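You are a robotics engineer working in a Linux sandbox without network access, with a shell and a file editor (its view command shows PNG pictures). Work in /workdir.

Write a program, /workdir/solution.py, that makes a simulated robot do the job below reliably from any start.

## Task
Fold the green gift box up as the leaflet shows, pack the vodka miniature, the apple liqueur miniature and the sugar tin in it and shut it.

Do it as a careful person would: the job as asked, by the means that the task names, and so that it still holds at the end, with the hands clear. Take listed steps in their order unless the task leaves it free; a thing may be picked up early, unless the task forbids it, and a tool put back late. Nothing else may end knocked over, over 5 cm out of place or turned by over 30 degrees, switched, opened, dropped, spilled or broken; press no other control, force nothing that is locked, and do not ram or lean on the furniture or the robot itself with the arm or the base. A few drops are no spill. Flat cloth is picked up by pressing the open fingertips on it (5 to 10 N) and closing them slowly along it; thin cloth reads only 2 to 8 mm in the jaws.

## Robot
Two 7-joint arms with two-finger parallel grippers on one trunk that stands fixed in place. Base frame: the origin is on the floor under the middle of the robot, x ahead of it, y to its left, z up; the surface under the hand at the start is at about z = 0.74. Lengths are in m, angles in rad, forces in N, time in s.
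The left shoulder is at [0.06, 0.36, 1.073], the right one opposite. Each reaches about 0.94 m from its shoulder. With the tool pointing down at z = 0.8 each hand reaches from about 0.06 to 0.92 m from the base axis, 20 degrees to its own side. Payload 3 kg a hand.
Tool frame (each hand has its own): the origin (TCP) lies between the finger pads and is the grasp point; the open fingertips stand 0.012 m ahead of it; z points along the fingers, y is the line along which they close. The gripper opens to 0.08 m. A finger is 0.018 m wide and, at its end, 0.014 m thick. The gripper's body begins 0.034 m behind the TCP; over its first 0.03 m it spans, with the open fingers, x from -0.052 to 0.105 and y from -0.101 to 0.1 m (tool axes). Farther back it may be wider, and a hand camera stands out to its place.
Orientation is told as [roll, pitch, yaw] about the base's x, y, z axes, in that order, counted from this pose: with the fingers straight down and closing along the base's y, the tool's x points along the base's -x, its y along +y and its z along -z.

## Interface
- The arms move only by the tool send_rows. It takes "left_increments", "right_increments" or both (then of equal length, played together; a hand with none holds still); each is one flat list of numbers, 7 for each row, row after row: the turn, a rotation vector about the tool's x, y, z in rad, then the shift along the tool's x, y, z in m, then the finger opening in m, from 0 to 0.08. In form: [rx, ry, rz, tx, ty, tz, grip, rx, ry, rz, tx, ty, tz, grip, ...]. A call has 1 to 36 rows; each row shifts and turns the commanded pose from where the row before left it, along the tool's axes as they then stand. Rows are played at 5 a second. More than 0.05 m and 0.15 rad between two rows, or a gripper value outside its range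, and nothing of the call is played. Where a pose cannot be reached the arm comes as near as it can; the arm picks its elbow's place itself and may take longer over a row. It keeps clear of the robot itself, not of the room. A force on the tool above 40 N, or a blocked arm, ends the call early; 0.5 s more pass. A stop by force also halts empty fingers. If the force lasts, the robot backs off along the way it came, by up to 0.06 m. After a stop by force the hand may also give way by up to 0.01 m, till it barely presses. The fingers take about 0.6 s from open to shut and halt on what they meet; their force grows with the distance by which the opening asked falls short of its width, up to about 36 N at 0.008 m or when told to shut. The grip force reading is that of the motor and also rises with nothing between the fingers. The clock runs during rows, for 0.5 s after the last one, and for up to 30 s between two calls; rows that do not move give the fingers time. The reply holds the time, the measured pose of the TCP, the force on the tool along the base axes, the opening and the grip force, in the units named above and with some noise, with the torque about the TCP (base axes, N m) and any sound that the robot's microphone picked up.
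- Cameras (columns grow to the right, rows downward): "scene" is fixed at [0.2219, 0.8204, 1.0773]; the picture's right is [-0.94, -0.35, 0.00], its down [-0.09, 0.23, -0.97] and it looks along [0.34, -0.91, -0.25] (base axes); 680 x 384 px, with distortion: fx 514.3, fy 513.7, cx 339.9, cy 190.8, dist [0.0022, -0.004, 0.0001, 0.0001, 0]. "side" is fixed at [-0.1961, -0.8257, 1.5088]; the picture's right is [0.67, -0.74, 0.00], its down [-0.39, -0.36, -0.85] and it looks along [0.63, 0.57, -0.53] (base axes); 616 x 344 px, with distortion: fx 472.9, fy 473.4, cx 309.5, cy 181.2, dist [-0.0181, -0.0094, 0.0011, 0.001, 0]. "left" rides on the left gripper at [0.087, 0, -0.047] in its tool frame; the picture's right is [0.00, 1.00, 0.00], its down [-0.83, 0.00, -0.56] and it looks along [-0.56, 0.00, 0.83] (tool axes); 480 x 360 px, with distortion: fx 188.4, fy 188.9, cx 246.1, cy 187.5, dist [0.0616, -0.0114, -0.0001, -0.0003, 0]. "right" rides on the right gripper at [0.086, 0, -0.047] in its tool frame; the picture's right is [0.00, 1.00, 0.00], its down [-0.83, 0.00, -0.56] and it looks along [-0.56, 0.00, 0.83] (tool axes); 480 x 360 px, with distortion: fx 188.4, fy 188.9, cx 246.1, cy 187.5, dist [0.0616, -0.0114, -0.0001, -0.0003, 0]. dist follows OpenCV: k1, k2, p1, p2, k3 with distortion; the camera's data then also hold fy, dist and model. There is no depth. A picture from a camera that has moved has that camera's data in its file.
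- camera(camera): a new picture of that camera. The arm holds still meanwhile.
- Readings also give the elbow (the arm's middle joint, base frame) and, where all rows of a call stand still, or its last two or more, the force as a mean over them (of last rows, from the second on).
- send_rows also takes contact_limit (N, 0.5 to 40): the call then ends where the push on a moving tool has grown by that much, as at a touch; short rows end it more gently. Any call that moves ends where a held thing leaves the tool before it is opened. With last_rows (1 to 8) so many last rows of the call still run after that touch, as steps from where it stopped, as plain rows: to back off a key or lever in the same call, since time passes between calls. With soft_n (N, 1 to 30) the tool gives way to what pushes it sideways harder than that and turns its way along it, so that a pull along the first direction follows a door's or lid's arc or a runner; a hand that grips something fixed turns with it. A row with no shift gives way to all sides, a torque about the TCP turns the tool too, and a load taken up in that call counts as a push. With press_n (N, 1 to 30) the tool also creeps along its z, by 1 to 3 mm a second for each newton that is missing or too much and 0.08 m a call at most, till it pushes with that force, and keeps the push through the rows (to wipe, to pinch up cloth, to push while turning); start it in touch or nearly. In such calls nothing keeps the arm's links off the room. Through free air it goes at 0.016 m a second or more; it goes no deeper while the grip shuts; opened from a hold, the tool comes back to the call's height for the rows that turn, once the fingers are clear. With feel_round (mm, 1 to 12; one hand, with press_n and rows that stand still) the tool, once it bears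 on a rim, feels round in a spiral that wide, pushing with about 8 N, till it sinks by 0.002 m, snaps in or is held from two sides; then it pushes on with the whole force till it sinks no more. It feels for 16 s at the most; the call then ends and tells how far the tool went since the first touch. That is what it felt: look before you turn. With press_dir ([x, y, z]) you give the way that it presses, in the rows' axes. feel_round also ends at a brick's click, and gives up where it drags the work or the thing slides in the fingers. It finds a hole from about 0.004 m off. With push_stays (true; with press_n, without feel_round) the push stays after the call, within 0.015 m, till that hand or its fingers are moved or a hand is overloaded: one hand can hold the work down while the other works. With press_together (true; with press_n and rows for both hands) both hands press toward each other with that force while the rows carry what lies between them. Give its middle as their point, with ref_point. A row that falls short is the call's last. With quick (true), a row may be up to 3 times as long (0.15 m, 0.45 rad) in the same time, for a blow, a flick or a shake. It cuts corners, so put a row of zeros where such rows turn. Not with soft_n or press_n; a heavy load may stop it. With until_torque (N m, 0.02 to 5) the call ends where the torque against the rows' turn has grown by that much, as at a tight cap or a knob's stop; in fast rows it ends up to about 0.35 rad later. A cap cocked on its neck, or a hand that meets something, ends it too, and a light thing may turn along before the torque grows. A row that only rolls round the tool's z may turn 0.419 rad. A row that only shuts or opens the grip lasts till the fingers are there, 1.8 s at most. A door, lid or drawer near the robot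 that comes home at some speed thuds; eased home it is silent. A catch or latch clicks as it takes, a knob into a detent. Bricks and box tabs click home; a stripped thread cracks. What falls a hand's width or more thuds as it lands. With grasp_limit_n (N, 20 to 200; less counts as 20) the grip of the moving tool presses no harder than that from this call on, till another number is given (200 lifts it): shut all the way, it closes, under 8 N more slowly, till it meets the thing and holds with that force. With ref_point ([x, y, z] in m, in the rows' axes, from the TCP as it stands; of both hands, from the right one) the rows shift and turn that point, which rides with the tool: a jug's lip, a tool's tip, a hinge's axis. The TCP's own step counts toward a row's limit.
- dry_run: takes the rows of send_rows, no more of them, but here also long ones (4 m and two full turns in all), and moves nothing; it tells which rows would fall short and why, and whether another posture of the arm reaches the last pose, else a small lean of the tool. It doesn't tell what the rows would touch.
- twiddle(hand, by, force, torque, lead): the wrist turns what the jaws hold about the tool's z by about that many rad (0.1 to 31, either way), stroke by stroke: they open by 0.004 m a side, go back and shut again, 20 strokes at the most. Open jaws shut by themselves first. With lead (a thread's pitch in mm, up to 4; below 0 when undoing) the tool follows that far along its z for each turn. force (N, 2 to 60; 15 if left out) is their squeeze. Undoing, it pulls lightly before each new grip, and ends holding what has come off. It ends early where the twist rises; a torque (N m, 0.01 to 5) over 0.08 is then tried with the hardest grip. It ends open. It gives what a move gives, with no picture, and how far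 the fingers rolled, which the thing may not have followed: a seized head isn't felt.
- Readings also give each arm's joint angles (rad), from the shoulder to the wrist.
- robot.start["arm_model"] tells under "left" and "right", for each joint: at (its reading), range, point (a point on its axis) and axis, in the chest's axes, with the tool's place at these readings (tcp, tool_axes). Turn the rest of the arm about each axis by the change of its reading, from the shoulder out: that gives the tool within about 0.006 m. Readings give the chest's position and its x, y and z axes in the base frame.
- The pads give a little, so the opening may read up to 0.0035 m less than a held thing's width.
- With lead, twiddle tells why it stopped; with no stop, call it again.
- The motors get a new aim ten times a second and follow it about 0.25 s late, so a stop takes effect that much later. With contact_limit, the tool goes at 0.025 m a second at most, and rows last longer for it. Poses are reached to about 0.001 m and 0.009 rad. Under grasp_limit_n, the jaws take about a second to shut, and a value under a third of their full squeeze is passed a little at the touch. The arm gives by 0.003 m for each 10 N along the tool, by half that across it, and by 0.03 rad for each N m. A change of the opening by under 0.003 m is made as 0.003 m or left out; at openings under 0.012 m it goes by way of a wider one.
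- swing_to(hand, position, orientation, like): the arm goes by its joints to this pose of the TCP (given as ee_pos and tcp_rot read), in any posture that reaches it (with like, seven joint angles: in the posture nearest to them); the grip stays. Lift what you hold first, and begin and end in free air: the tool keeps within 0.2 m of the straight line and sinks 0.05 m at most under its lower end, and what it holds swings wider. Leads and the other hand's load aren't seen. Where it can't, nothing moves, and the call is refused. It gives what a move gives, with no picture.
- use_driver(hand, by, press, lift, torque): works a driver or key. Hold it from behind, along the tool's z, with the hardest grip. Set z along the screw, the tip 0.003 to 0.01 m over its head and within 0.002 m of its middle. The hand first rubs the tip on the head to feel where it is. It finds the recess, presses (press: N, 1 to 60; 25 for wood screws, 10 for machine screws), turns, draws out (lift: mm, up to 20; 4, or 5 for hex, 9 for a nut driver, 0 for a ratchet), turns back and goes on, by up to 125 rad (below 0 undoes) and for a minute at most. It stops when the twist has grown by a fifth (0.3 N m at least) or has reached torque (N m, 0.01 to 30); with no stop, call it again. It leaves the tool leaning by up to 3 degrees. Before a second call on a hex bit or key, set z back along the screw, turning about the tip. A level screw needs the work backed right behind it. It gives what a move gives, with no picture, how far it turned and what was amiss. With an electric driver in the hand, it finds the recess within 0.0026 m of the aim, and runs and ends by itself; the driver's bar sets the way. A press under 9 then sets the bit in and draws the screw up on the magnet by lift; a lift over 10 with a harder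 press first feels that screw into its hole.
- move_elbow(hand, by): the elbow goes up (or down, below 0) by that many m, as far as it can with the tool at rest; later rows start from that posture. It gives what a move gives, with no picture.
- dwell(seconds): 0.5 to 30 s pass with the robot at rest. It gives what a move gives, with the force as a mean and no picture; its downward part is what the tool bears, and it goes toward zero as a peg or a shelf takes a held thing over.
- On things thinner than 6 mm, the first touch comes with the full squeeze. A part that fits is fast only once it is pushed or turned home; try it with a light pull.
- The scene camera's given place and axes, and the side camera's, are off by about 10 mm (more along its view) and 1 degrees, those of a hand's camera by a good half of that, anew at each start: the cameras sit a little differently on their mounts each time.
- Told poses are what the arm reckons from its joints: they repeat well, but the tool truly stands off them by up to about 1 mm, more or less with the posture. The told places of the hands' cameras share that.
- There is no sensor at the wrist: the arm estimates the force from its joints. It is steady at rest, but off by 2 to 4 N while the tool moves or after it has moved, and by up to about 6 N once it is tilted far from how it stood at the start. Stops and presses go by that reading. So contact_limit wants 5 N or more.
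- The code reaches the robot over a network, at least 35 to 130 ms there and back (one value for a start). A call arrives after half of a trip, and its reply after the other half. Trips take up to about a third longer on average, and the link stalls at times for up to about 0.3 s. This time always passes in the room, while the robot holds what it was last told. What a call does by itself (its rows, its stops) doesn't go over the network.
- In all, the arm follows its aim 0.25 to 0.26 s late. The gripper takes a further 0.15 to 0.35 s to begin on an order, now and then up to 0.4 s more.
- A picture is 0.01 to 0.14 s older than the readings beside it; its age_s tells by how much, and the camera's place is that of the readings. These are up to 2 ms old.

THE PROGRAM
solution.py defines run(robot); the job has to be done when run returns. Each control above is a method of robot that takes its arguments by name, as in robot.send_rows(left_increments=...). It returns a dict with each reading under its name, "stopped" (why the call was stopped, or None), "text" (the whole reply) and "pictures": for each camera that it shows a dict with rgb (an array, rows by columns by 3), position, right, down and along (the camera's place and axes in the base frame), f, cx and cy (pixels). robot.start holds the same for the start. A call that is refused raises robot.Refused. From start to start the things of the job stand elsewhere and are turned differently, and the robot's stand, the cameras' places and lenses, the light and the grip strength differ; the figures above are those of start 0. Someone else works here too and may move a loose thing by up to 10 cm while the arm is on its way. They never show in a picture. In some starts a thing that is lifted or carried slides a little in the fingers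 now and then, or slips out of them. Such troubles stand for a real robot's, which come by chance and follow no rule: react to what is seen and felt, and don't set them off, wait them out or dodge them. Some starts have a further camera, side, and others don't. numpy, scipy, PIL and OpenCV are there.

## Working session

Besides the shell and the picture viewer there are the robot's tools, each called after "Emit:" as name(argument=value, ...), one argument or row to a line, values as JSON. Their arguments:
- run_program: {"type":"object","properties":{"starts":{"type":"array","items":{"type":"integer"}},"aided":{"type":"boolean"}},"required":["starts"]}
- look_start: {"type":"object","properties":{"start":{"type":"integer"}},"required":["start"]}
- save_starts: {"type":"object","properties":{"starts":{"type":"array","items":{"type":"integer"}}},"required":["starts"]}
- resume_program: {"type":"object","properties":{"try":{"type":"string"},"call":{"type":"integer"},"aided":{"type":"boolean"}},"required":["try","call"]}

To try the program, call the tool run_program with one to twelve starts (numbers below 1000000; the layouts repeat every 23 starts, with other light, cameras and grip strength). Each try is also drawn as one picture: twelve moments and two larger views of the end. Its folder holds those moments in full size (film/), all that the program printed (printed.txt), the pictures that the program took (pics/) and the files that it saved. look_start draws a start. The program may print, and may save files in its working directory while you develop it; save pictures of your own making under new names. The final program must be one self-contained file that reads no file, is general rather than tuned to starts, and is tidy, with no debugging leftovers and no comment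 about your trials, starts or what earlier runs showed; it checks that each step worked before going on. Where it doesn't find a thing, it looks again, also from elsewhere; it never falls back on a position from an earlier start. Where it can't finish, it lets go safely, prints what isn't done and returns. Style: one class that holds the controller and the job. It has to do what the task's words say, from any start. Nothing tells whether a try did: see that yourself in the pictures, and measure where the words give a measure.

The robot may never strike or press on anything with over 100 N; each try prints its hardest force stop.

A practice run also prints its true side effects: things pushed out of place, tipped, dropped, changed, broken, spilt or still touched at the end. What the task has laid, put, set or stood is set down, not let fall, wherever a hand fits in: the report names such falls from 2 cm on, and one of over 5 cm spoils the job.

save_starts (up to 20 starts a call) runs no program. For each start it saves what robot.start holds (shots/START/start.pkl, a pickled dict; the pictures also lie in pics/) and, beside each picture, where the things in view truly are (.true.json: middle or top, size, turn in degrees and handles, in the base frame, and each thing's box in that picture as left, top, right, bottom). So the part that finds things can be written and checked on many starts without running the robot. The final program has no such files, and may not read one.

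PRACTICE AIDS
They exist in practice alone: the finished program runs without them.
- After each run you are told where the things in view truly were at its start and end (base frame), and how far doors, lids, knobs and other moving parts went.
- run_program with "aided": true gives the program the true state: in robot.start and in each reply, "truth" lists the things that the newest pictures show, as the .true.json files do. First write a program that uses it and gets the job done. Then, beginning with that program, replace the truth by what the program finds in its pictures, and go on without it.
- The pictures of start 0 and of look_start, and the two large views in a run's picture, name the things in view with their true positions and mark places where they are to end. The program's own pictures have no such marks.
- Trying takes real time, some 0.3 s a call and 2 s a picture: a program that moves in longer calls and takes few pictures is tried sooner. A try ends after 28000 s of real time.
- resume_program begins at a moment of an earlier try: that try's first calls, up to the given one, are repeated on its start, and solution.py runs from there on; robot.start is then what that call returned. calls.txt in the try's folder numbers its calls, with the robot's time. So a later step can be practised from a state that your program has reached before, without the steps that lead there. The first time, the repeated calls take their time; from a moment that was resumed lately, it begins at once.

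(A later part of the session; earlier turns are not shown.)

Emit:
run_program(
  starts=[100,101,102,103,104,105,106,107],
  aided=true,
)

```text
start 100: the program ran to its end; ended at 856 s after 404 calls; force stops 0; side effects: none; picture: runs/074_start100/film.png
truly, at the start (base frame, m): green gift box middle [0.449, 0.073, 0.741], turned -112.0 degrees; vodka miniature middle [0.423, -0.274, 0.75], turned -49.0 degrees; green gift box inside top [0.452, 0.071, 0.743], turned -112.0 degrees; apple liqueur miniature middle [0.623, -0.238, 0.75], turned -120.0 degrees; sugar tin middle [0.699, 0.236, 0.749], turned 122.0 degrees; green gift box left inner wall middle [0.524, 0.263, 0.741], turned to 0.0 degrees (shut 90.0, open 0.0); green gift box left wall top middle [0.512, 0.231, 0.741], turned to 0.0 degrees (shut 90.0, open 0.0); green gift box left outer wall middle [0.499, 0.198, 0.741], turned to 0.0 degrees (shut 90.0, open 0.0); green gift box left back ear middle [0.581, 0.157, 0.741], turned to 0.0 degrees (shut 90.0, open 0.0); green gift box left front ear middle [0.411, 0.225, 0.741], turned to -0.0 degrees (shut 90.0, open 0.0); green gift box left lid wing middle [0.664, 0.111, 0.741], turned to 0.0 degrees (shut 90.0, open 0.0); green gift box right lid wing middle [0.578, -0.103, 0.741], turned to 0.0 degrees (shut 90.0, open 0.0); green gift box back wall middle [0.535, 0.038, 0.741], turned to -0.0 degrees (shut 90.0, open 0.0); green gift box lid middle [0.62, 0.005, 0.741], turned to -0.0 degrees (shut 90.0, open 0.0); green gift box front wall middle [0.363, 0.107, 0.741], turned to 0.0 degrees (shut 90.0, open 0.0); green gift box right back ear middle [0.487, -0.079, 0.741], turned to 0.0 degrees (shut 90.0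, open 0.0)
truly, at the end (base frame, m): green gift box middle [0.455, 0.04, 0.741], turned -89.0 degrees; vodka miniature middle [0.456, 0.089, 0.753], turned -88.0 degrees; green gift box inside top [0.459, 0.04, 0.743], turned -89.0 degrees; apple liqueur miniature middle [0.455, -0.009, 0.753], turned -91.0 degrees; sugar tin middle [0.454, 0.038, 0.752], turned 122.0 degrees; green gift box left wall top middle [0.454, 0.14, 0.805], turned to 79.9 degrees (shut 90.0, open 0.0); green gift box left outer wall middle [0.454, 0.143, 0.773], turned to 89.6 degrees (shut 90.0, open 0.0); green gift box left inner wall middle [0.454, 0.136, 0.775], turned to 99.3 degrees (shut 90.0, open 0.0); green gift box left lid wing middle [0.454, 0.132, 0.779], turned to 89.8 degrees (shut 90.0, open 0.0); green gift box left front ear middle [0.419, 0.139, 0.772], turned to 89.6 degrees (shut 90.0, open 0.0); green gift box left back ear middle [0.487, 0.14, 0.771], turned to 89.6 degrees (shut 90.0, open 0.0); green gift box lid middle [0.455, 0.04, 0.802], turned to 91.1 degrees (shut 90.0, open 0.0); green gift box right wall top middle [0.456, -0.061, 0.805], turned to 85.4 degrees (shut 90.0, open 0.0); green gift box tuck flap middle [0.396, 0.039, 0.772], turned to 88.5 degrees (shut 90.0, open 0.0); green gift box front wall middle [0.393, 0.039, 0.773], turned to 89.2 degrees (shut 90.0, open 0.0); green gift box back wall middle [0.516, 0.04, 0.773], turned to 91.1 degrees (shut 90.0, open 0.0)
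truly, parts that move: green gift box left inner wall turns from 90 (shut) to 0 (open) degrees: 0 at the start, -1.1 to 119 on the way, 99.3 at the end; green gift box left wall top turns from 90 (shut) to 0 (open) degrees: 0 at the start, -1.7 to 99.2 on the way, 79.9 at the end; green gift box left outer wall turns from 90 (shut) to 0 (open) degrees: 0 at the start, -7.2 to 90.4 on the way, 89.6 at the end; green gift box left back ear turns from 90 (shut) to 0 (open) degrees: 0 at the start, 0 to 146.5 on the way, 89.6 at the end; green gift box left front ear turns from 90 (shut) to 0 (open) degrees: -0 at the start, -30.5 to 146.7 on the way, 89.6 at the end; green gift box left lid wing turns from 90 (shut) to 0 (open) degrees: 0 at the start, 0 to 151.9 on the way, 89.8 at the end; green gift box right lid wing turns from 90 (shut) to 0 (open) degrees: 0 at the start, 0 to 151.7 on the way, 89.6 at the end; green gift box back wall turns from 90 (shut) to 0 (open) degrees: -0 at the start, -0.2 to 91.2 on the way, 91.1 at the end
ended at step 12, call 404, t=856.1

start 101: the program ran to its end; ended at 901 s after 428 calls; force stops 1, the hardest at 203 N; side effects: none; picture: runs/074_start101/film.png
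truly, at the start (base frame, m): green gift box middle [0.415, 0.116, 0.741], turned -86.0 degrees; vodka miniature middle [0.359, -0.191, 0.75], turned 85.0 degrees; green gift box inside top [0.419, 0.116, 0.743], turned -86.0 degrees; apple liqueur miniature middle [0.572, -0.144, 0.75], turned 51.0 degrees; sugar tin middle [0.734, 0.337, 0.749], turned 168.0 degrees; green gift box left back ear middle [0.498, 0.249, 0.741], turned to 0.0 degrees (shut 90.0, open 0.0); green gift box left outer wall middle [0.406, 0.25, 0.741], turned to 0.0 degrees (shut 90.0, open 0.0); green gift box back wall middle [0.508, 0.122, 0.741], turned to -0.0 degrees (shut 90.0, open 0.0); green gift box left wall top middle [0.403, 0.285, 0.741], turned to 0.0 degrees (shut 90.0, open 0.0); green gift box left lid wing middle [0.592, 0.244, 0.741], turned to 0.0 degrees (shut 90.0, open 0.0); green gift box left inner wall middle [0.401, 0.319, 0.741], turned to 0.0 degrees (shut 90.0, open 0.0); green gift box lid middle [0.599, 0.129, 0.741], turned to -0.0 degrees (shut 90.0, open 0.0); green gift box left front ear middle [0.315, 0.236, 0.741], turned to -0.0 degrees (shut 90.0, open 0.0); green gift box right inner wall middle [0.43, -0.088, 0.741], turned to 0.0 degrees (shut 90.0, open 0.0); green gift box front wall middle [0.323, 0.109, 0.741], turned to 0.0 degrees (shut 90.0, open 0.0); green gift box right wall top middle [0.428, -0.054, 0.741], turned to 0.0 degrees (shut 90.0, open 0.0)
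truly, at the end (base frame, m): green gift box middle [0.45, 0.095, 0.741], turned -87.0 degrees; vodka miniature middle [0.447, 0.144, 0.753], turned 96.0 degrees; green gift box inside top [0.454, 0.096, 0.743], turned -87.0 degrees; apple liqueur miniature middle [0.453, 0.046, 0.753], turned 92.0 degrees; sugar tin middle [0.451, 0.094, 0.752], turned 172.0 degrees; green gift box left wall top middle [0.444, 0.195, 0.805], turned to 79.0 degrees (shut 90.0, open 0.0); green gift box left outer wall middle [0.444, 0.199, 0.773], turned to 89.7 degrees (shut 90.0, open 0.0); green gift box left inner wall middle [0.444, 0.192, 0.775], turned to 100.3 degrees (shut 90.0, open 0.0); green gift box left lid wing middle [0.445, 0.187, 0.779], turned to 89.6 degrees (shut 90.0, open 0.0); green gift box left front ear middle [0.41, 0.193, 0.772], turned to 89.6 degrees (shut 90.0, open 0.0); green gift box left back ear middle [0.478, 0.197, 0.771], turned to 89.6 degrees (shut 90.0, open 0.0); green gift box lid middle [0.451, 0.095, 0.802], turned to 91.1 degrees (shut 90.0, open 0.0); green gift box right wall top middle [0.456, -0.005, 0.805], turned to 80.2 degrees (shut 90.0, open 0.0); green gift box tuck flap middle [0.391, 0.092, 0.772], turned to 88.4 degrees (shut 90.0, open 0.0); green gift box front wall middle [0.388, 0.092, 0.773], turned to 89.3 degrees (shut 90.0, open 0.0); green gift box back wall middle [0.511, 0.099, 0.773], turned to 91.1 degrees (shut 90.0, open 0.0)
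truly, parts that move: green gift box left back ear turns from 90 (shut) to 0 (open) degrees: 0 at the start, 0 to 144.9 on the way, 89.6 at the end; green gift box left outer wall turns from 90 (shut) to 0 (open) degrees: 0 at the start, -7 to 90.4 on the way, 89.7 at the end; green gift box back wall turns from 90 (shut) to 0 (open) degrees: -0 at the start, -0.3 to 91.2 on the way, 91.1 at the end; green gift box left wall top turns from 90 (shut) to 0 (open) degrees: 0 at the start, -1.5 to 99 on the way, 79 at the end; green gift box left lid wing turns from 90 (shut) to 0 (open) degrees: 0 at the start, 0 to 151.6 on the way, 89.6 at the end; green gift box left inner wall turns from 90 (shut) to 0 (open) degrees: 0 at the start, -1 to 119.7 on the way, 100.3 at the end; green gift box lid turns from 90 (shut) to 0 (open) degrees: -0 at the start, -5.6 to 91.1 on the way, 91.1 at the end; green gift box left front ear turns from 90 (shut) to 0 (open) degrees: -0 at the start, -32.1 to 146.7 on the way, 89.6 at the end
Could not bend the left wing: stopped (left hand): the force on the tool passed its limit at 203 N (the readings are from after the stop); the commanded pose is now the measured one
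  (call 339)
ended at step 12, call 428, t=900.5

start 102: the program ran to its end; ended at 917 s after 439 calls; force stops 0; side effects: none; picture: runs/074_start102/film.png
truly, at the start (base frame, m): green gift box middle [0.568, 0.02, 0.741], turned -27.0 degrees; vodka miniature middle [0.467, -0.19, 0.75], turned 92.0 degrees; green gift box inside top [0.57, 0.023, 0.743], turned -27.0 degrees; apple liqueur miniature middle [0.612, -0.195, 0.75], turned -113.0 degrees; sugar tin middle [0.572, 0.376, 0.749], turned -139.0 degrees; green gift box left lid wing middle [0.55, 0.237, 0.741], turned to 0.0 degrees (shut 90.0, open 0.0); green gift box left back ear middle [0.497, 0.159, 0.741], turned to 0.0 degrees (shut 90.0, open 0.0); green gift box right front ear middle [0.639, -0.12, 0.741], turned to -0.0 degrees (shut 90.0, open 0.0); green gift box left wall top middle [0.417, 0.098, 0.741], turned to 0.0 degrees (shut 90.0, open 0.0); green gift box left inner wall middle [0.386, 0.113, 0.741], turned to 0.0 degrees (shut 90.0, open 0.0); green gift box lid middle [0.652, 0.183, 0.741], turned to -0.0 degrees (shut 90.0, open 0.0); green gift box left outer wall middle [0.448, 0.081, 0.741], turned to 0.0 degrees (shut 90.0, open 0.0); green gift box tuck flap middle [0.693, 0.261, 0.741], turned to -0.0 degrees (shut 90.0, open 0.0); green gift box back wall middle [0.61, 0.102, 0.741], turned to -0.0 degrees (shut 90.0, open 0.0); green gift box right inner wall middle [0.749, -0.074, 0.741], turned to 0.0 degrees (shut 90.0, open 0.0); green gift box right wall top middle [0.719, -0.058, 0.741], turned to 0.0 degrees (shut 90.0, open 0.0)
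truly, at the end (base frame, m): green gift box middle [0.473, 0.109, 0.741], turned -92.0 degrees; vodka miniature middle [0.476, 0.158, 0.753], turned 88.0 degrees; green gift box inside top [0.477, 0.109, 0.743], turned -92.0 degrees; apple liqueur miniature middle [0.474, 0.059, 0.753], turned -93.0 degrees; sugar tin middle [0.475, 0.107, 0.752], turned -141.0 degrees; green gift box left wall top middle [0.477, 0.209, 0.805], turned to 79.0 degrees (shut 90.0, open 0.0); green gift box left outer wall middle [0.477, 0.213, 0.773], turned to 89.7 degrees (shut 90.0, open 0.0); green gift box left inner wall middle [0.477, 0.206, 0.775], turned to 100.2 degrees (shut 90.0, open 0.0); green gift box left lid wing middle [0.477, 0.201, 0.779], turned to 90.7 degrees (shut 90.0, open 0.0); green gift box left front ear middle [0.442, 0.21, 0.772], turned to 89.6 degrees (shut 90.0, open 0.0); green gift box left back ear middle [0.51, 0.208, 0.771], turned to 89.6 degrees (shut 90.0, open 0.0); green gift box lid middle [0.474, 0.109, 0.802], turned to 91.0 degrees (shut 90.0, open 0.0); green gift box right wall top middle [0.47, 0.009, 0.805], turned to 80.2 degrees (shut 90.0, open 0.0); green gift box tuck flap middle [0.415, 0.111, 0.772], turned to 88.6 degrees (shut 90.0, open 0.0); green gift box front wall middle [0.412, 0.111, 0.773], turned to 89.2 degrees (shut 90.0, open 0.0); green gift box back wall middle [0.534, 0.107, 0.773], turned to 91.2 degrees (shut 90.0, open 0.0)
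truly, parts that move: green gift box left lid wing turns from 90 (shut) to 0 (open) degrees: 0 at the start, 0 to 153.5 on the way, 90.7 at the end; green gift box left back ear turns from 90 (shut) to 0 (open) degrees: 0 at the start, 0 to 147.8 on the way, 89.6 at the end; green gift box right front ear turns from 90 (shut) to 0 (open) degrees: -0 at the start, -27.8 to 143.7 on the way, 89.5 at the end; green gift box left wall top turns from 90 (shut) to 0 (open) degrees: 0 at the start, -1.6 to 99.2 on the way, 79 at the end; green gift box left inner wall turns from 90 (shut) to 0 (open) degrees: 0 at the start, -1 to 119.7 on the way, 100.2 at the end; green gift box lid turns from 90 (shut) to 0 (open) degrees: -0 at the start, -5 to 91 on the way, 91 at the end; green gift box left outer wall turns from 90 (shut) to 0 (open) degrees: 0 at the start, -8 to 90.4 on the way, 89.7 at the end; green gift box tuck flap turns from 90 (shut) to 0 (open) degrees: -0 at the start, -2.5 to 111.3 on the way, 88.6 at the end
ended at step 12, call 439, t=916.4

start 103: the program ran to its end; ended at 1059 s after 490 calls; force stops 0; side effects: none; picture: runs/074_start103/film.png
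truly, at the start (base frame, m): green gift box middle [0.403, 0.173, 0.741], turned -111.0 degrees; vodka miniature middle [0.317, -0.129, 0.75], turned -10.0 degrees; green gift box inside top [0.406, 0.172, 0.743], turned -111.0 degrees; apple liqueur miniature middle [0.438, -0.104, 0.75], turned -62.0 degrees; sugar tin middle [0.524, 0.457, 0.749], turned 175.0 degrees; green gift box left inner wall middle [0.476, 0.364, 0.741], turned to 0.0 degrees (shut 90.0, open 0.0); green gift box left wall top middle [0.464, 0.332, 0.741], turned to 0.0 degrees (shut 90.0, open 0.0); green gift box left outer wall middle [0.451, 0.299, 0.741], turned to 0.0 degrees (shut 90.0, open 0.0); green gift box left back ear middle [0.534, 0.259, 0.741], turned to 0.0 degrees (shut 90.0, open 0.0); green gift box left front ear middle [0.363, 0.325, 0.741], turned to -0.0 degrees (shut 90.0, open 0.0); green gift box left lid wing middle [0.617, 0.214, 0.741], turned to 0.0 degrees (shut 90.0, open 0.0); green gift box right lid wing middle [0.534, -0.001, 0.741], turned to 0.0 degrees (shut 90.0, open 0.0); green gift box tuck flap middle [0.656, 0.075, 0.741], turned to -0.0 degrees (shut 90.0, open 0.0); green gift box lid middle [0.575, 0.107, 0.741], turned to -0.0 degrees (shut 90.0, open 0.0); green gift box back wall middle [0.489, 0.14, 0.741], turned to -0.0 degrees (shut 90.0, open 0.0); gift box leaflet middle [0.806, 0.185, 0.873], turned -92.0 degrees
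truly, at the end (base frame, m): green gift box middle [0.394, 0.228, 0.741], turned -84.0 degrees; vodka miniature middle [0.317, -0.129, 0.75], turned -10.0 degrees; green gift box inside top [0.398, 0.229, 0.743], turned -84.0 degrees; apple liqueur miniature middle [0.525, -0.071, 0.75], turned -63.0 degrees; sugar tin middle [0.524, 0.457, 0.749], turned 175.0 degrees; green gift box right lid wing middle [0.468, 0.12, 0.865], turned to -1.5 degrees (shut 90.0, open 0.0); green gift box left lid wing middle [0.444, 0.349, 0.865], turned to -1.4 degrees (shut 90.0, open 0.0); green gift box right wall top middle [0.405, 0.128, 0.805], turned to 86.5 degrees (shut 90.0, open 0.0); green gift box lid middle [0.455, 0.235, 0.864], turned to -1.4 degrees (shut 90.0, open 0.0); green gift box right inner wall middle [0.405, 0.132, 0.774], turned to 92.8 degrees (shut 90.0, open 0.0); green gift box right outer wall middle [0.405, 0.125, 0.773], turned to 89.6 degrees (shut 90.0, open 0.0); green gift box right back ear middle [0.438, 0.132, 0.771], turned to 89.6 degrees (shut 90.0, open 0.0); green gift box left front ear middle [0.347, 0.332, 0.772], turned to 73.0 degrees (shut 90.0, open 0.0); green gift box right front ear middle [0.37, 0.125, 0.772], turned to 89.5 degrees (shut 90.0, open 0.0); green gift box tuck flap middle [0.456, 0.235, 0.952], turned to 0.0 degrees (shut 90.0, open 0.0); green gift box left back ear middle [0.418, 0.341, 0.771], turned to 68.7 degrees (shut 90.0, open 0.0)
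truly, parts that move: green gift box left inner wall turns from 90 (shut) to 0 (open) degrees: 0 at the start, -1 to 0 on the way, -0.1 at the end; green gift box left wall top turns from 90 (shut) to 0 (open) degrees: 0 at the start, -1.5 to 0.1 on the way, 0.1 at the end; green gift box left outer wall turns from 90 (shut) to 0 (open) degrees: 0 at the start, -7.1 to 1.7 on the way, 0.6 at the end; green gift box left back ear turns from 90 (shut) to 0 (open) degrees: 0 at the start, 0 to 144.8 on the way, 68.7 at the end; green gift box left front ear turns from 90 (shut) to 0 (open) degrees: -0 at the start, -28.8 to 145.5 on the way, 73 at the end; green gift box left lid wing turns from 90 (shut) to 0 (open) degrees: 0 at the start, -2 to 1.4 on the way, -1.4 at the end; green gift box right lid wing turns from 90 (shut) to 0 (open) degrees: 0 at the start, -1.8 to 0.1 on the way, -1.5 at the end; green gift box tuck flap turns from 90 (shut) to 0 (open) degrees: -0 at the start, -0 to -0 on the way, 0 at the end
Could not raise the back and close the right side: a pose was out of reach
  (call 184)
Could not raise the back and close the right side: the tabs of the right side did not click home
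  (call 251)
Could not raise the back and close the right side: a pose was out of reach
  (call 280)
Could not raise the back and close the right side: the tabs of the right side did not click home
  (call 348)
Could not raise the back and close the right side: the tabs of the right side did not click home
  (call 417)
Could not raise the back and close the right side: the tabs of the right side did not click home
  (call 486)
GAVE UP raise the back and close the right side
ended at step 5, call 490, t=1058.6

start 104: the program ran to its end; ended at 924 s after 452 calls; force stops 0; side effects: none; picture: runs/074_start104/film.png
truly, at the start (base frame, m): green gift box middle [0.398, -0.053, 0.741], turned -109.0 degrees; vodka miniature middle [0.39, -0.343, 0.75], turned 102.0 degrees; green gift box inside top [0.401, -0.054, 0.743], turned -109.0 degrees; apple liqueur miniature middle [0.567, -0.289, 0.75], turned -26.0 degrees; sugar tin middle [0.634, 0.282, 0.749], turned -133.0 degrees; green gift box right lid wing middle [0.536, -0.222, 0.741], turned to 0.0 degrees (shut 90.0, open 0.0); green gift box left lid wing middle [0.61, -0.004, 0.741], turned to 0.0 degrees (shut 90.0, open 0.0); green gift box right back ear middle [0.443, -0.203, 0.741], turned to 0.0 degrees (shut 90.0, open 0.0); green gift box left back ear middle [0.526, 0.038, 0.741], turned to 0.0 degrees (shut 90.0, open 0.0); green gift box right inner wall middle [0.332, -0.246, 0.741], turned to 0.0 degrees (shut 90.0, open 0.0); green gift box right wall top middle [0.343, -0.214, 0.741], turned to 0.0 degrees (shut 90.0, open 0.0); green gift box left inner wall middle [0.464, 0.14, 0.741], turned to 0.0 degrees (shut 90.0, open 0.0); green gift box left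 wall top middle [0.453, 0.108, 0.741], turned to 0.0 degrees (shut 90.0, open 0.0); green gift box right outer wall middle [0.354, -0.181, 0.741], turned to 0.0 degrees (shut 90.0, open 0.0); green gift box left outer wall middle [0.441, 0.075, 0.741], turned to 0.0 degrees (shut 90.0, open 0.0); green gift box lid middle [0.572, -0.113, 0.741], turned to -0.0 degrees (shut 90.0, open 0.0)
truly, at the end (base frame, m): green gift box middle [0.466, 0.027, 0.741], turned -87.0 degrees; vodka miniature middle [0.463, 0.074, 0.753], turned 93.0 degrees; green gift box inside top [0.47, 0.027, 0.743], turned -87.0 degrees; apple liqueur miniature middle [0.468, -0.021, 0.753], turned -86.0 degrees; sugar tin middle [0.465, 0.026, 0.752], turned -129.0 degrees; green gift box left wall top middle [0.461, 0.127, 0.805], turned to 80.8 degrees (shut 90.0, open 0.0); green gift box left outer wall middle [0.46, 0.13, 0.773], turned to 89.6 degrees (shut 90.0, open 0.0); green gift box left inner wall middle [0.461, 0.123, 0.775], turned to 98.5 degrees (shut 90.0, open 0.0); green gift box left lid wing middle [0.461, 0.119, 0.779], turned to 90.5 degrees (shut 90.0, open 0.0); green gift box left front ear middle [0.426, 0.125, 0.772], turned to 89.5 degrees (shut 90.0, open 0.0); green gift box left back ear middle [0.494, 0.129, 0.771], turned to 89.6 degrees (shut 90.0, open 0.0); green gift box right wall top middle [0.471, -0.073, 0.805], turned to 80.1 degrees (shut 90.0, open 0.0); green gift box lid middle [0.466, 0.027, 0.802], turned to 91.1 degrees (shut 90.0, open 0.0); green gift box tuck flap middle [0.407, 0.024, 0.772], turned to 88.5 degrees (shut 90.0, open 0.0); green gift box front wall middle [0.404, 0.024, 0.773], turned to 89.3 degrees (shut 90.0, open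 0.0); green gift box back wall middle [0.527, 0.03, 0.773], turned to 91.1 degrees (shut 90.0, open 0.0)
truly, parts that move: green gift box right lid wing turns from 90 (shut) to 0 (open) degrees: 0 at the start, 0 to 152.9 on the way, 90.4 at the end; green gift box left lid wing turns from 90 (shut) to 0 (open) degrees: 0 at the start, 0 to 153.1 on the way, 90.5 at the end; green gift box right back ear turns from 90 (shut) to 0 (open) degrees: 0 at the start, 0 to 146.9 on the way, 89.5 at the end; green gift box left back ear turns from 90 (shut) to 0 (open) degrees: 0 at the start, 0 to 145.5 on the way, 89.6 at the end; green gift box right inner wall turns from 90 (shut) to 0 (open) degrees: 0 at the start, -1 to 117.8 on the way, 99.1 at the end; green gift box right wall top turns from 90 (shut) to 0 (open) degrees: 0 at the start, -1.6 to 99.3 on the way, 80.1 at the end; green gift box left inner wall turns from 90 (shut) to 0 (open) degrees: 0 at the start, -1 to 116 on the way, 98.5 at the end; green gift box left wall top turns from 90 (shut) to 0 (open) degrees: 0 at the start, -1.5 to 99.1 on the way, 80.8 at the end
Could not close the left side: the left wall did not come up
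  (call 197)
Could not pack the sugar tin: stopped in row 13 (left hand): the held thing left the tool; the commanded pose is now the measured one
  (call 311)
ended at step 12, call 452, t=923.8

start 105: the program ran to its end; ended at 851 s after 403 calls; force stops 0; side effects: none; picture: runs/074_start105/film.png
truly, at the start (base frame, m): green gift box middle [0.52, 0.038, 0.741], turned -85.0 degrees; vodka miniature middle [0.398, -0.221, 0.75], turned 159.0 degrees; green gift box inside top [0.524, 0.038, 0.743], turned -85.0 degrees; apple liqueur miniature middle [0.674, -0.241, 0.75], turned 70.0 degrees; sugar tin middle [0.621, 0.308, 0.749], turned 48.0 degrees; green gift box left back ear middle [0.6, 0.173, 0.741], turned to 0.0 degrees (shut 90.0, open 0.0); green gift box left wall top middle [0.504, 0.207, 0.741], turned to 0.0 degrees (shut 90.0, open 0.0); green gift box left outer wall middle [0.508, 0.172, 0.741], turned to 0.0 degrees (shut 90.0, open 0.0); green gift box left inner wall middle [0.501, 0.241, 0.741], turned to 0.0 degrees (shut 90.0, open 0.0); green gift box left lid wing middle [0.694, 0.17, 0.741], turned to 0.0 degrees (shut 90.0, open 0.0); green gift box back wall middle [0.613, 0.047, 0.741], turned to -0.0 degrees (shut 90.0, open 0.0); green gift box left front ear middle [0.417, 0.156, 0.741], turned to -0.0 degrees (shut 90.0, open 0.0); green gift box right inner wall middle [0.539, -0.165, 0.741], turned to 0.0 degrees (shut 90.0, open 0.0); green gift box lid middle [0.704, 0.055, 0.741], turned to -0.0 degrees (shut 90.0, open 0.0); green gift box right wall top middle [0.536, -0.131, 0.741], turned to 0.0 degrees (shut 90.0, open 0.0); green gift box right front ear middle [0.44, -0.097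, 0.741], turned to -0.0 degrees (shut 90.0, open 0.0)
truly, at the end (base frame, m): green gift box middle [0.53, 0.027, 0.741], turned -83.0 degrees; vodka miniature middle [0.525, 0.075, 0.753], turned 98.0 degrees; green gift box inside top [0.534, 0.027, 0.743], turned -83.0 degrees; apple liqueur miniature middle [0.535, -0.021, 0.753], turned 98.0 degrees; sugar tin middle [0.53, 0.026, 0.752], turned 55.0 degrees; green gift box left wall top middle [0.518, 0.126, 0.805], turned to 81.6 degrees (shut 90.0, open 0.0); green gift box left outer wall middle [0.517, 0.129, 0.773], turned to 89.6 degrees (shut 90.0, open 0.0); green gift box left inner wall middle [0.518, 0.122, 0.774], turned to 97.7 degrees (shut 90.0, open 0.0); green gift box left lid wing middle [0.519, 0.118, 0.779], turned to 89.8 degrees (shut 90.0, open 0.0); green gift box left front ear middle [0.483, 0.122, 0.772], turned to 89.5 degrees (shut 90.0, open 0.0); green gift box left back ear middle [0.551, 0.13, 0.771], turned to 89.6 degrees (shut 90.0, open 0.0); green gift box right wall top middle [0.542, -0.073, 0.805], turned to 81.3 degrees (shut 90.0, open 0.0); green gift box lid middle [0.53, 0.027, 0.802], turned to 91.0 degrees (shut 90.0, open 0.0); green gift box tuck flap middle [0.471, 0.019, 0.772], turned to 88.6 degrees (shut 90.0, open 0.0); green gift box front wall middle [0.468, 0.019, 0.773], turned to 89.2 degrees (shut 90.0, open 0.0); green gift box back wall middle [0.59, 0.034, 0.773], turned to 91.2 degrees (shut 90.0, open 0.0)
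truly, parts that move: green gift box left back ear turns from 90 (shut) to 0 (open) degrees: 0 at the start, 0 to 145.5 on the way, 89.6 at the end; green gift box left wall top turns from 90 (shut) to 0 (open) degrees: 0 at the start, -1.7 to 99 on the way, 81.6 at the end; green gift box left outer wall turns from 90 (shut) to 0 (open) degrees: 0 at the start, -8.2 to 90.4 on the way, 89.6 at the end; green gift box left inner wall turns from 90 (shut) to 0 (open) degrees: 0 at the start, -1.1 to 113.7 on the way, 97.7 at the end; green gift box left lid wing turns from 90 (shut) to 0 (open) degrees: 0 at the start, 0 to 152.1 on the way, 89.8 at the end; green gift box back wall turns from 90 (shut) to 0 (open) degrees: -0 at the start, -0.3 to 91.2 on the way, 91.2 at the end; green gift box left front ear turns from 90 (shut) to 0 (open) degrees: -0 at the start, -27.8 to 145.6 on the way, 89.5 at the end; green gift box right inner wall turns from 90 (shut) to 0 (open) degrees: 0 at the start, -1.1 to 112 on the way, 97.9 at the end
ended at step 12, call 403, t=850.9

start 106: the program ran to its end; ended at 884 s after 416 calls; force stops 0; side effects: none; picture: runs/074_start106/film.png
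truly, at the start (base frame, m): green gift box middle [0.471, -0.009, 0.741], turned -106.0 degrees; vodka miniature middle [0.424, -0.32, 0.75], turned -60.0 degrees; green gift box inside top [0.475, -0.01, 0.743], turned -106.0 degrees; apple liqueur miniature middle [0.605, -0.276, 0.75], turned 131.0 degrees; sugar tin middle [0.47, 0.304, 0.749], turned -93.0 degrees; green gift box left wall top middle [0.52, 0.154, 0.741], turned to 0.0 degrees (shut 90.0, open 0.0); green gift box left outer wall middle [0.51, 0.121, 0.741], turned to 0.0 degrees (shut 90.0, open 0.0); green gift box left inner wall middle [0.529, 0.187, 0.741], turned to 0.0 degrees (shut 90.0, open 0.0); green gift box left back ear middle [0.596, 0.088, 0.741], turned to 0.0 degrees (shut 90.0, open 0.0); green gift box left front ear middle [0.42, 0.14, 0.741], turned to -0.0 degrees (shut 90.0, open 0.0); green gift box back wall middle [0.561, -0.035, 0.741], turned to -0.0 degrees (shut 90.0, open 0.0); green gift box front wall middle [0.383, 0.018, 0.741], turned to 0.0 degrees (shut 90.0, open 0.0); green gift box left lid wing middle [0.682, 0.05, 0.741], turned to 0.0 degrees (shut 90.0, open 0.0); green gift box right inner wall middle [0.414, -0.204, 0.741], turned to 0.0 degrees (shut 90.0, open 0.0); green gift box right wall top middle [0.423, -0.171, 0.741], turned to 0.0 degrees (shut 90.0, open 0.0); green gift box lid middle [0.648, -0.061, 0.741], turned to -0.0 degrees (shut 90.0, open 0.0)
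truly, at the end (base frame, m): green gift box middle [0.466, 0.01, 0.741], turned -89.0 degrees; vodka miniature middle [0.466, 0.059, 0.753], turned -88.0 degrees; green gift box inside top [0.47, 0.01, 0.743], turned -89.0 degrees; apple liqueur miniature middle [0.467, -0.04, 0.753], turned 92.0 degrees; sugar tin middle [0.466, 0.008, 0.752], turned -91.0 degrees; green gift box left wall top middle [0.465, 0.11, 0.805], turned to 78.8 degrees (shut 90.0, open 0.0); green gift box left outer wall middle [0.465, 0.113, 0.773], turned to 89.7 degrees (shut 90.0, open 0.0); green gift box left inner wall middle [0.465, 0.106, 0.775], turned to 100.5 degrees (shut 90.0, open 0.0); green gift box left lid wing middle [0.465, 0.101, 0.779], turned to 91.3 degrees (shut 90.0, open 0.0); green gift box left front ear middle [0.43, 0.109, 0.772], turned to 89.6 degrees (shut 90.0, open 0.0); green gift box left back ear middle [0.498, 0.11, 0.771], turned to 89.6 degrees (shut 90.0, open 0.0); green gift box lid middle [0.466, 0.01, 0.802], turned to 91.1 degrees (shut 90.0, open 0.0); green gift box right wall top middle [0.466, -0.091, 0.805], turned to 78.9 degrees (shut 90.0, open 0.0); green gift box tuck flap middle [0.407, 0.009, 0.772], turned to 88.5 degrees (shut 90.0, open 0.0); green gift box front wall middle [0.404, 0.009, 0.773], turned to 89.3 degrees (shut 90.0, open 0.0); green gift box back wall middle [0.526, 0.01, 0.773], turned to 91.1 degrees (shut 90.0, open 0.0)
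truly, parts that move: green gift box left wall top turns from 90 (shut) to 0 (open) degrees: 0 at the start, -1.7 to 99.4 on the way, 78.8 at the end; green gift box left outer wall turns from 90 (shut) to 0 (open) degrees: 0 at the start, -7.3 to 90.4 on the way, 89.7 at the end; green gift box left inner wall turns from 90 (shut) to 0 (open) degrees: 0 at the start, -1.1 to 119.4 on the way, 100.5 at the end; green gift box left back ear turns from 90 (shut) to 0 (open) degrees: 0 at the start, 0 to 146.8 on the way, 89.6 at the end; green gift box left front ear turns from 90 (shut) to 0 (open) degrees: -0 at the start, -30.4 to 147.2 on the way, 89.6 at the end; green gift box back wall turns from 90 (shut) to 0 (open) degrees: -0 at the start, -0.1 to 91.2 on the way, 91.1 at the end; green gift box front wall turns from 90 (shut) to 0 (open) degrees: 0 at the start, 0 to 148.9 on the way, 89.3 at the end; green gift box left lid wing turns from 90 (shut) to 0 (open) degrees: 0 at the start, 0 to 154.2 on the way, 91.3 at the end
ended at step 12, call 416, t=883.5

start 107: the program ran to its end; ended at 876 s after 403 calls; force stops 0; side effects: none; picture: runs/074_start107/film.png
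truly, at the start (base frame, m): green gift box middle [0.491, 0.072, 0.741], turned -87.0 degrees; vodka miniature middle [0.456, -0.221, 0.75], turned -141.0 degrees; green gift box inside top [0.495, 0.072, 0.743], turned -87.0 degrees; apple liqueur miniature middle [0.648, -0.145, 0.75], turned 180.0 degrees; sugar tin middle [0.75, 0.375, 0.749], turned 60.0 degrees; green gift box left inner wall middle [0.478, 0.275, 0.741], turned to 0.0 degrees (shut 90.0, open 0.0); green gift box left wall top middle [0.481, 0.241, 0.741], turned to 0.0 degrees (shut 90.0, open 0.0); green gift box left back ear middle [0.575, 0.204, 0.741], turned to 0.0 degrees (shut 90.0, open 0.0); green gift box left outer wall middle [0.483, 0.206, 0.741], turned to 0.0 degrees (shut 90.0, open 0.0); green gift box right inner wall middle [0.503, -0.132, 0.741], turned to 0.0 degrees (shut 90.0, open 0.0); green gift box left lid wing middle [0.669, 0.198, 0.741], turned to 0.0 degrees (shut 90.0, open 0.0); green gift box right wall top middle [0.501, -0.098, 0.741], turned to 0.0 degrees (shut 90.0, open 0.0); green gift box left front ear middle [0.392, 0.193, 0.741], turned to -0.0 degrees (shut 90.0, open 0.0); green gift box right back ear middle [0.59, -0.05, 0.741], turned to 0.0 degrees (shut 90.0, open 0.0); green gift box right outer wall middle [0.499, -0.063, 0.741], turned to 0.0 degrees (shut 90.0, open 0.0); green gift box back wall middle [0.584, 0.077, 0.741], turned to -0.0 degrees (shut 90.0, open 0.0)
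truly, at the end (base frame, m): green gift box middle [0.482, 0.107, 0.741], turned -89.0 degrees; vodka miniature middle [0.482, 0.157, 0.753], turned -89.0 degrees; green gift box inside top [0.486, 0.107, 0.743], turned -89.0 degrees; apple liqueur miniature middle [0.483, 0.058, 0.753], turned 91.0 degrees; sugar tin middle [0.483, 0.106, 0.752], turned 62.0 degrees; green gift box left wall top middle [0.479, 0.207, 0.805], turned to 82.4 degrees (shut 90.0, open 0.0); green gift box left outer wall middle [0.479, 0.21, 0.773], turned to 89.6 degrees (shut 90.0, open 0.0); green gift box left lid wing middle [0.48, 0.199, 0.779], turned to 89.9 degrees (shut 90.0, open 0.0); green gift box left inner wall middle [0.479, 0.203, 0.774], turned to 96.9 degrees (shut 90.0, open 0.0); green gift box left front ear middle [0.445, 0.206, 0.772], turned to 89.5 degrees (shut 90.0, open 0.0); green gift box left back ear middle [0.513, 0.208, 0.771], turned to 89.6 degrees (shut 90.0, open 0.0); green gift box lid middle [0.482, 0.107, 0.802], turned to 91.1 degrees (shut 90.0, open 0.0); green gift box right wall top middle [0.484, 0.007, 0.805], turned to 81.7 degrees (shut 90.0, open 0.0); green gift box tuck flap middle [0.423, 0.105, 0.772], turned to 88.5 degrees (shut 90.0, open 0.0); green gift box front wall middle [0.42, 0.105, 0.773], turned to 89.3 degrees (shut 90.0, open 0.0); green gift box back wall middle [0.543, 0.108, 0.773], turned to 91.1 degrees (shut 90.0, open 0.0)
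truly, parts that move: green gift box left inner wall turns from 90 (shut) to 0 (open) degrees: 0 at the start, -1.2 to 112.1 on the way, 96.9 at the end; green gift box left wall top turns from 90 (shut) to 0 (open) degrees: 0 at the start, -1.7 to 99.1 on the way, 82.4 at the end; green gift box left back ear turns from 90 (shut) to 0 (open) degrees: 0 at the start, 0 to 144.3 on the way, 89.6 at the end; green gift box left outer wall turns from 90 (shut) to 0 (open) degrees: 0 at the start, -7.3 to 90.4 on the way, 89.6 at the end; green gift box right inner wall turns from 90 (shut) to 0 (open) degrees: 0 at the start, -1 to 114.2 on the way, 97.6 at the end; green gift box left lid wing turns from 90 (shut) to 0 (open) degrees: 0 at the start, 0 to 151.9 on the way, 89.9 at the end; green gift box right wall top turns from 90 (shut) to 0 (open) degrees: 0 at the start, -1.6 to 99.5 on the way, 81.7 at the end; green gift box left front ear turns from 90 (shut) to 0 (open) degrees: -0 at the start, -30.9 to 144.5 on the way, 89.5 at the end
ended at step 12, call 403, t=875.5
```

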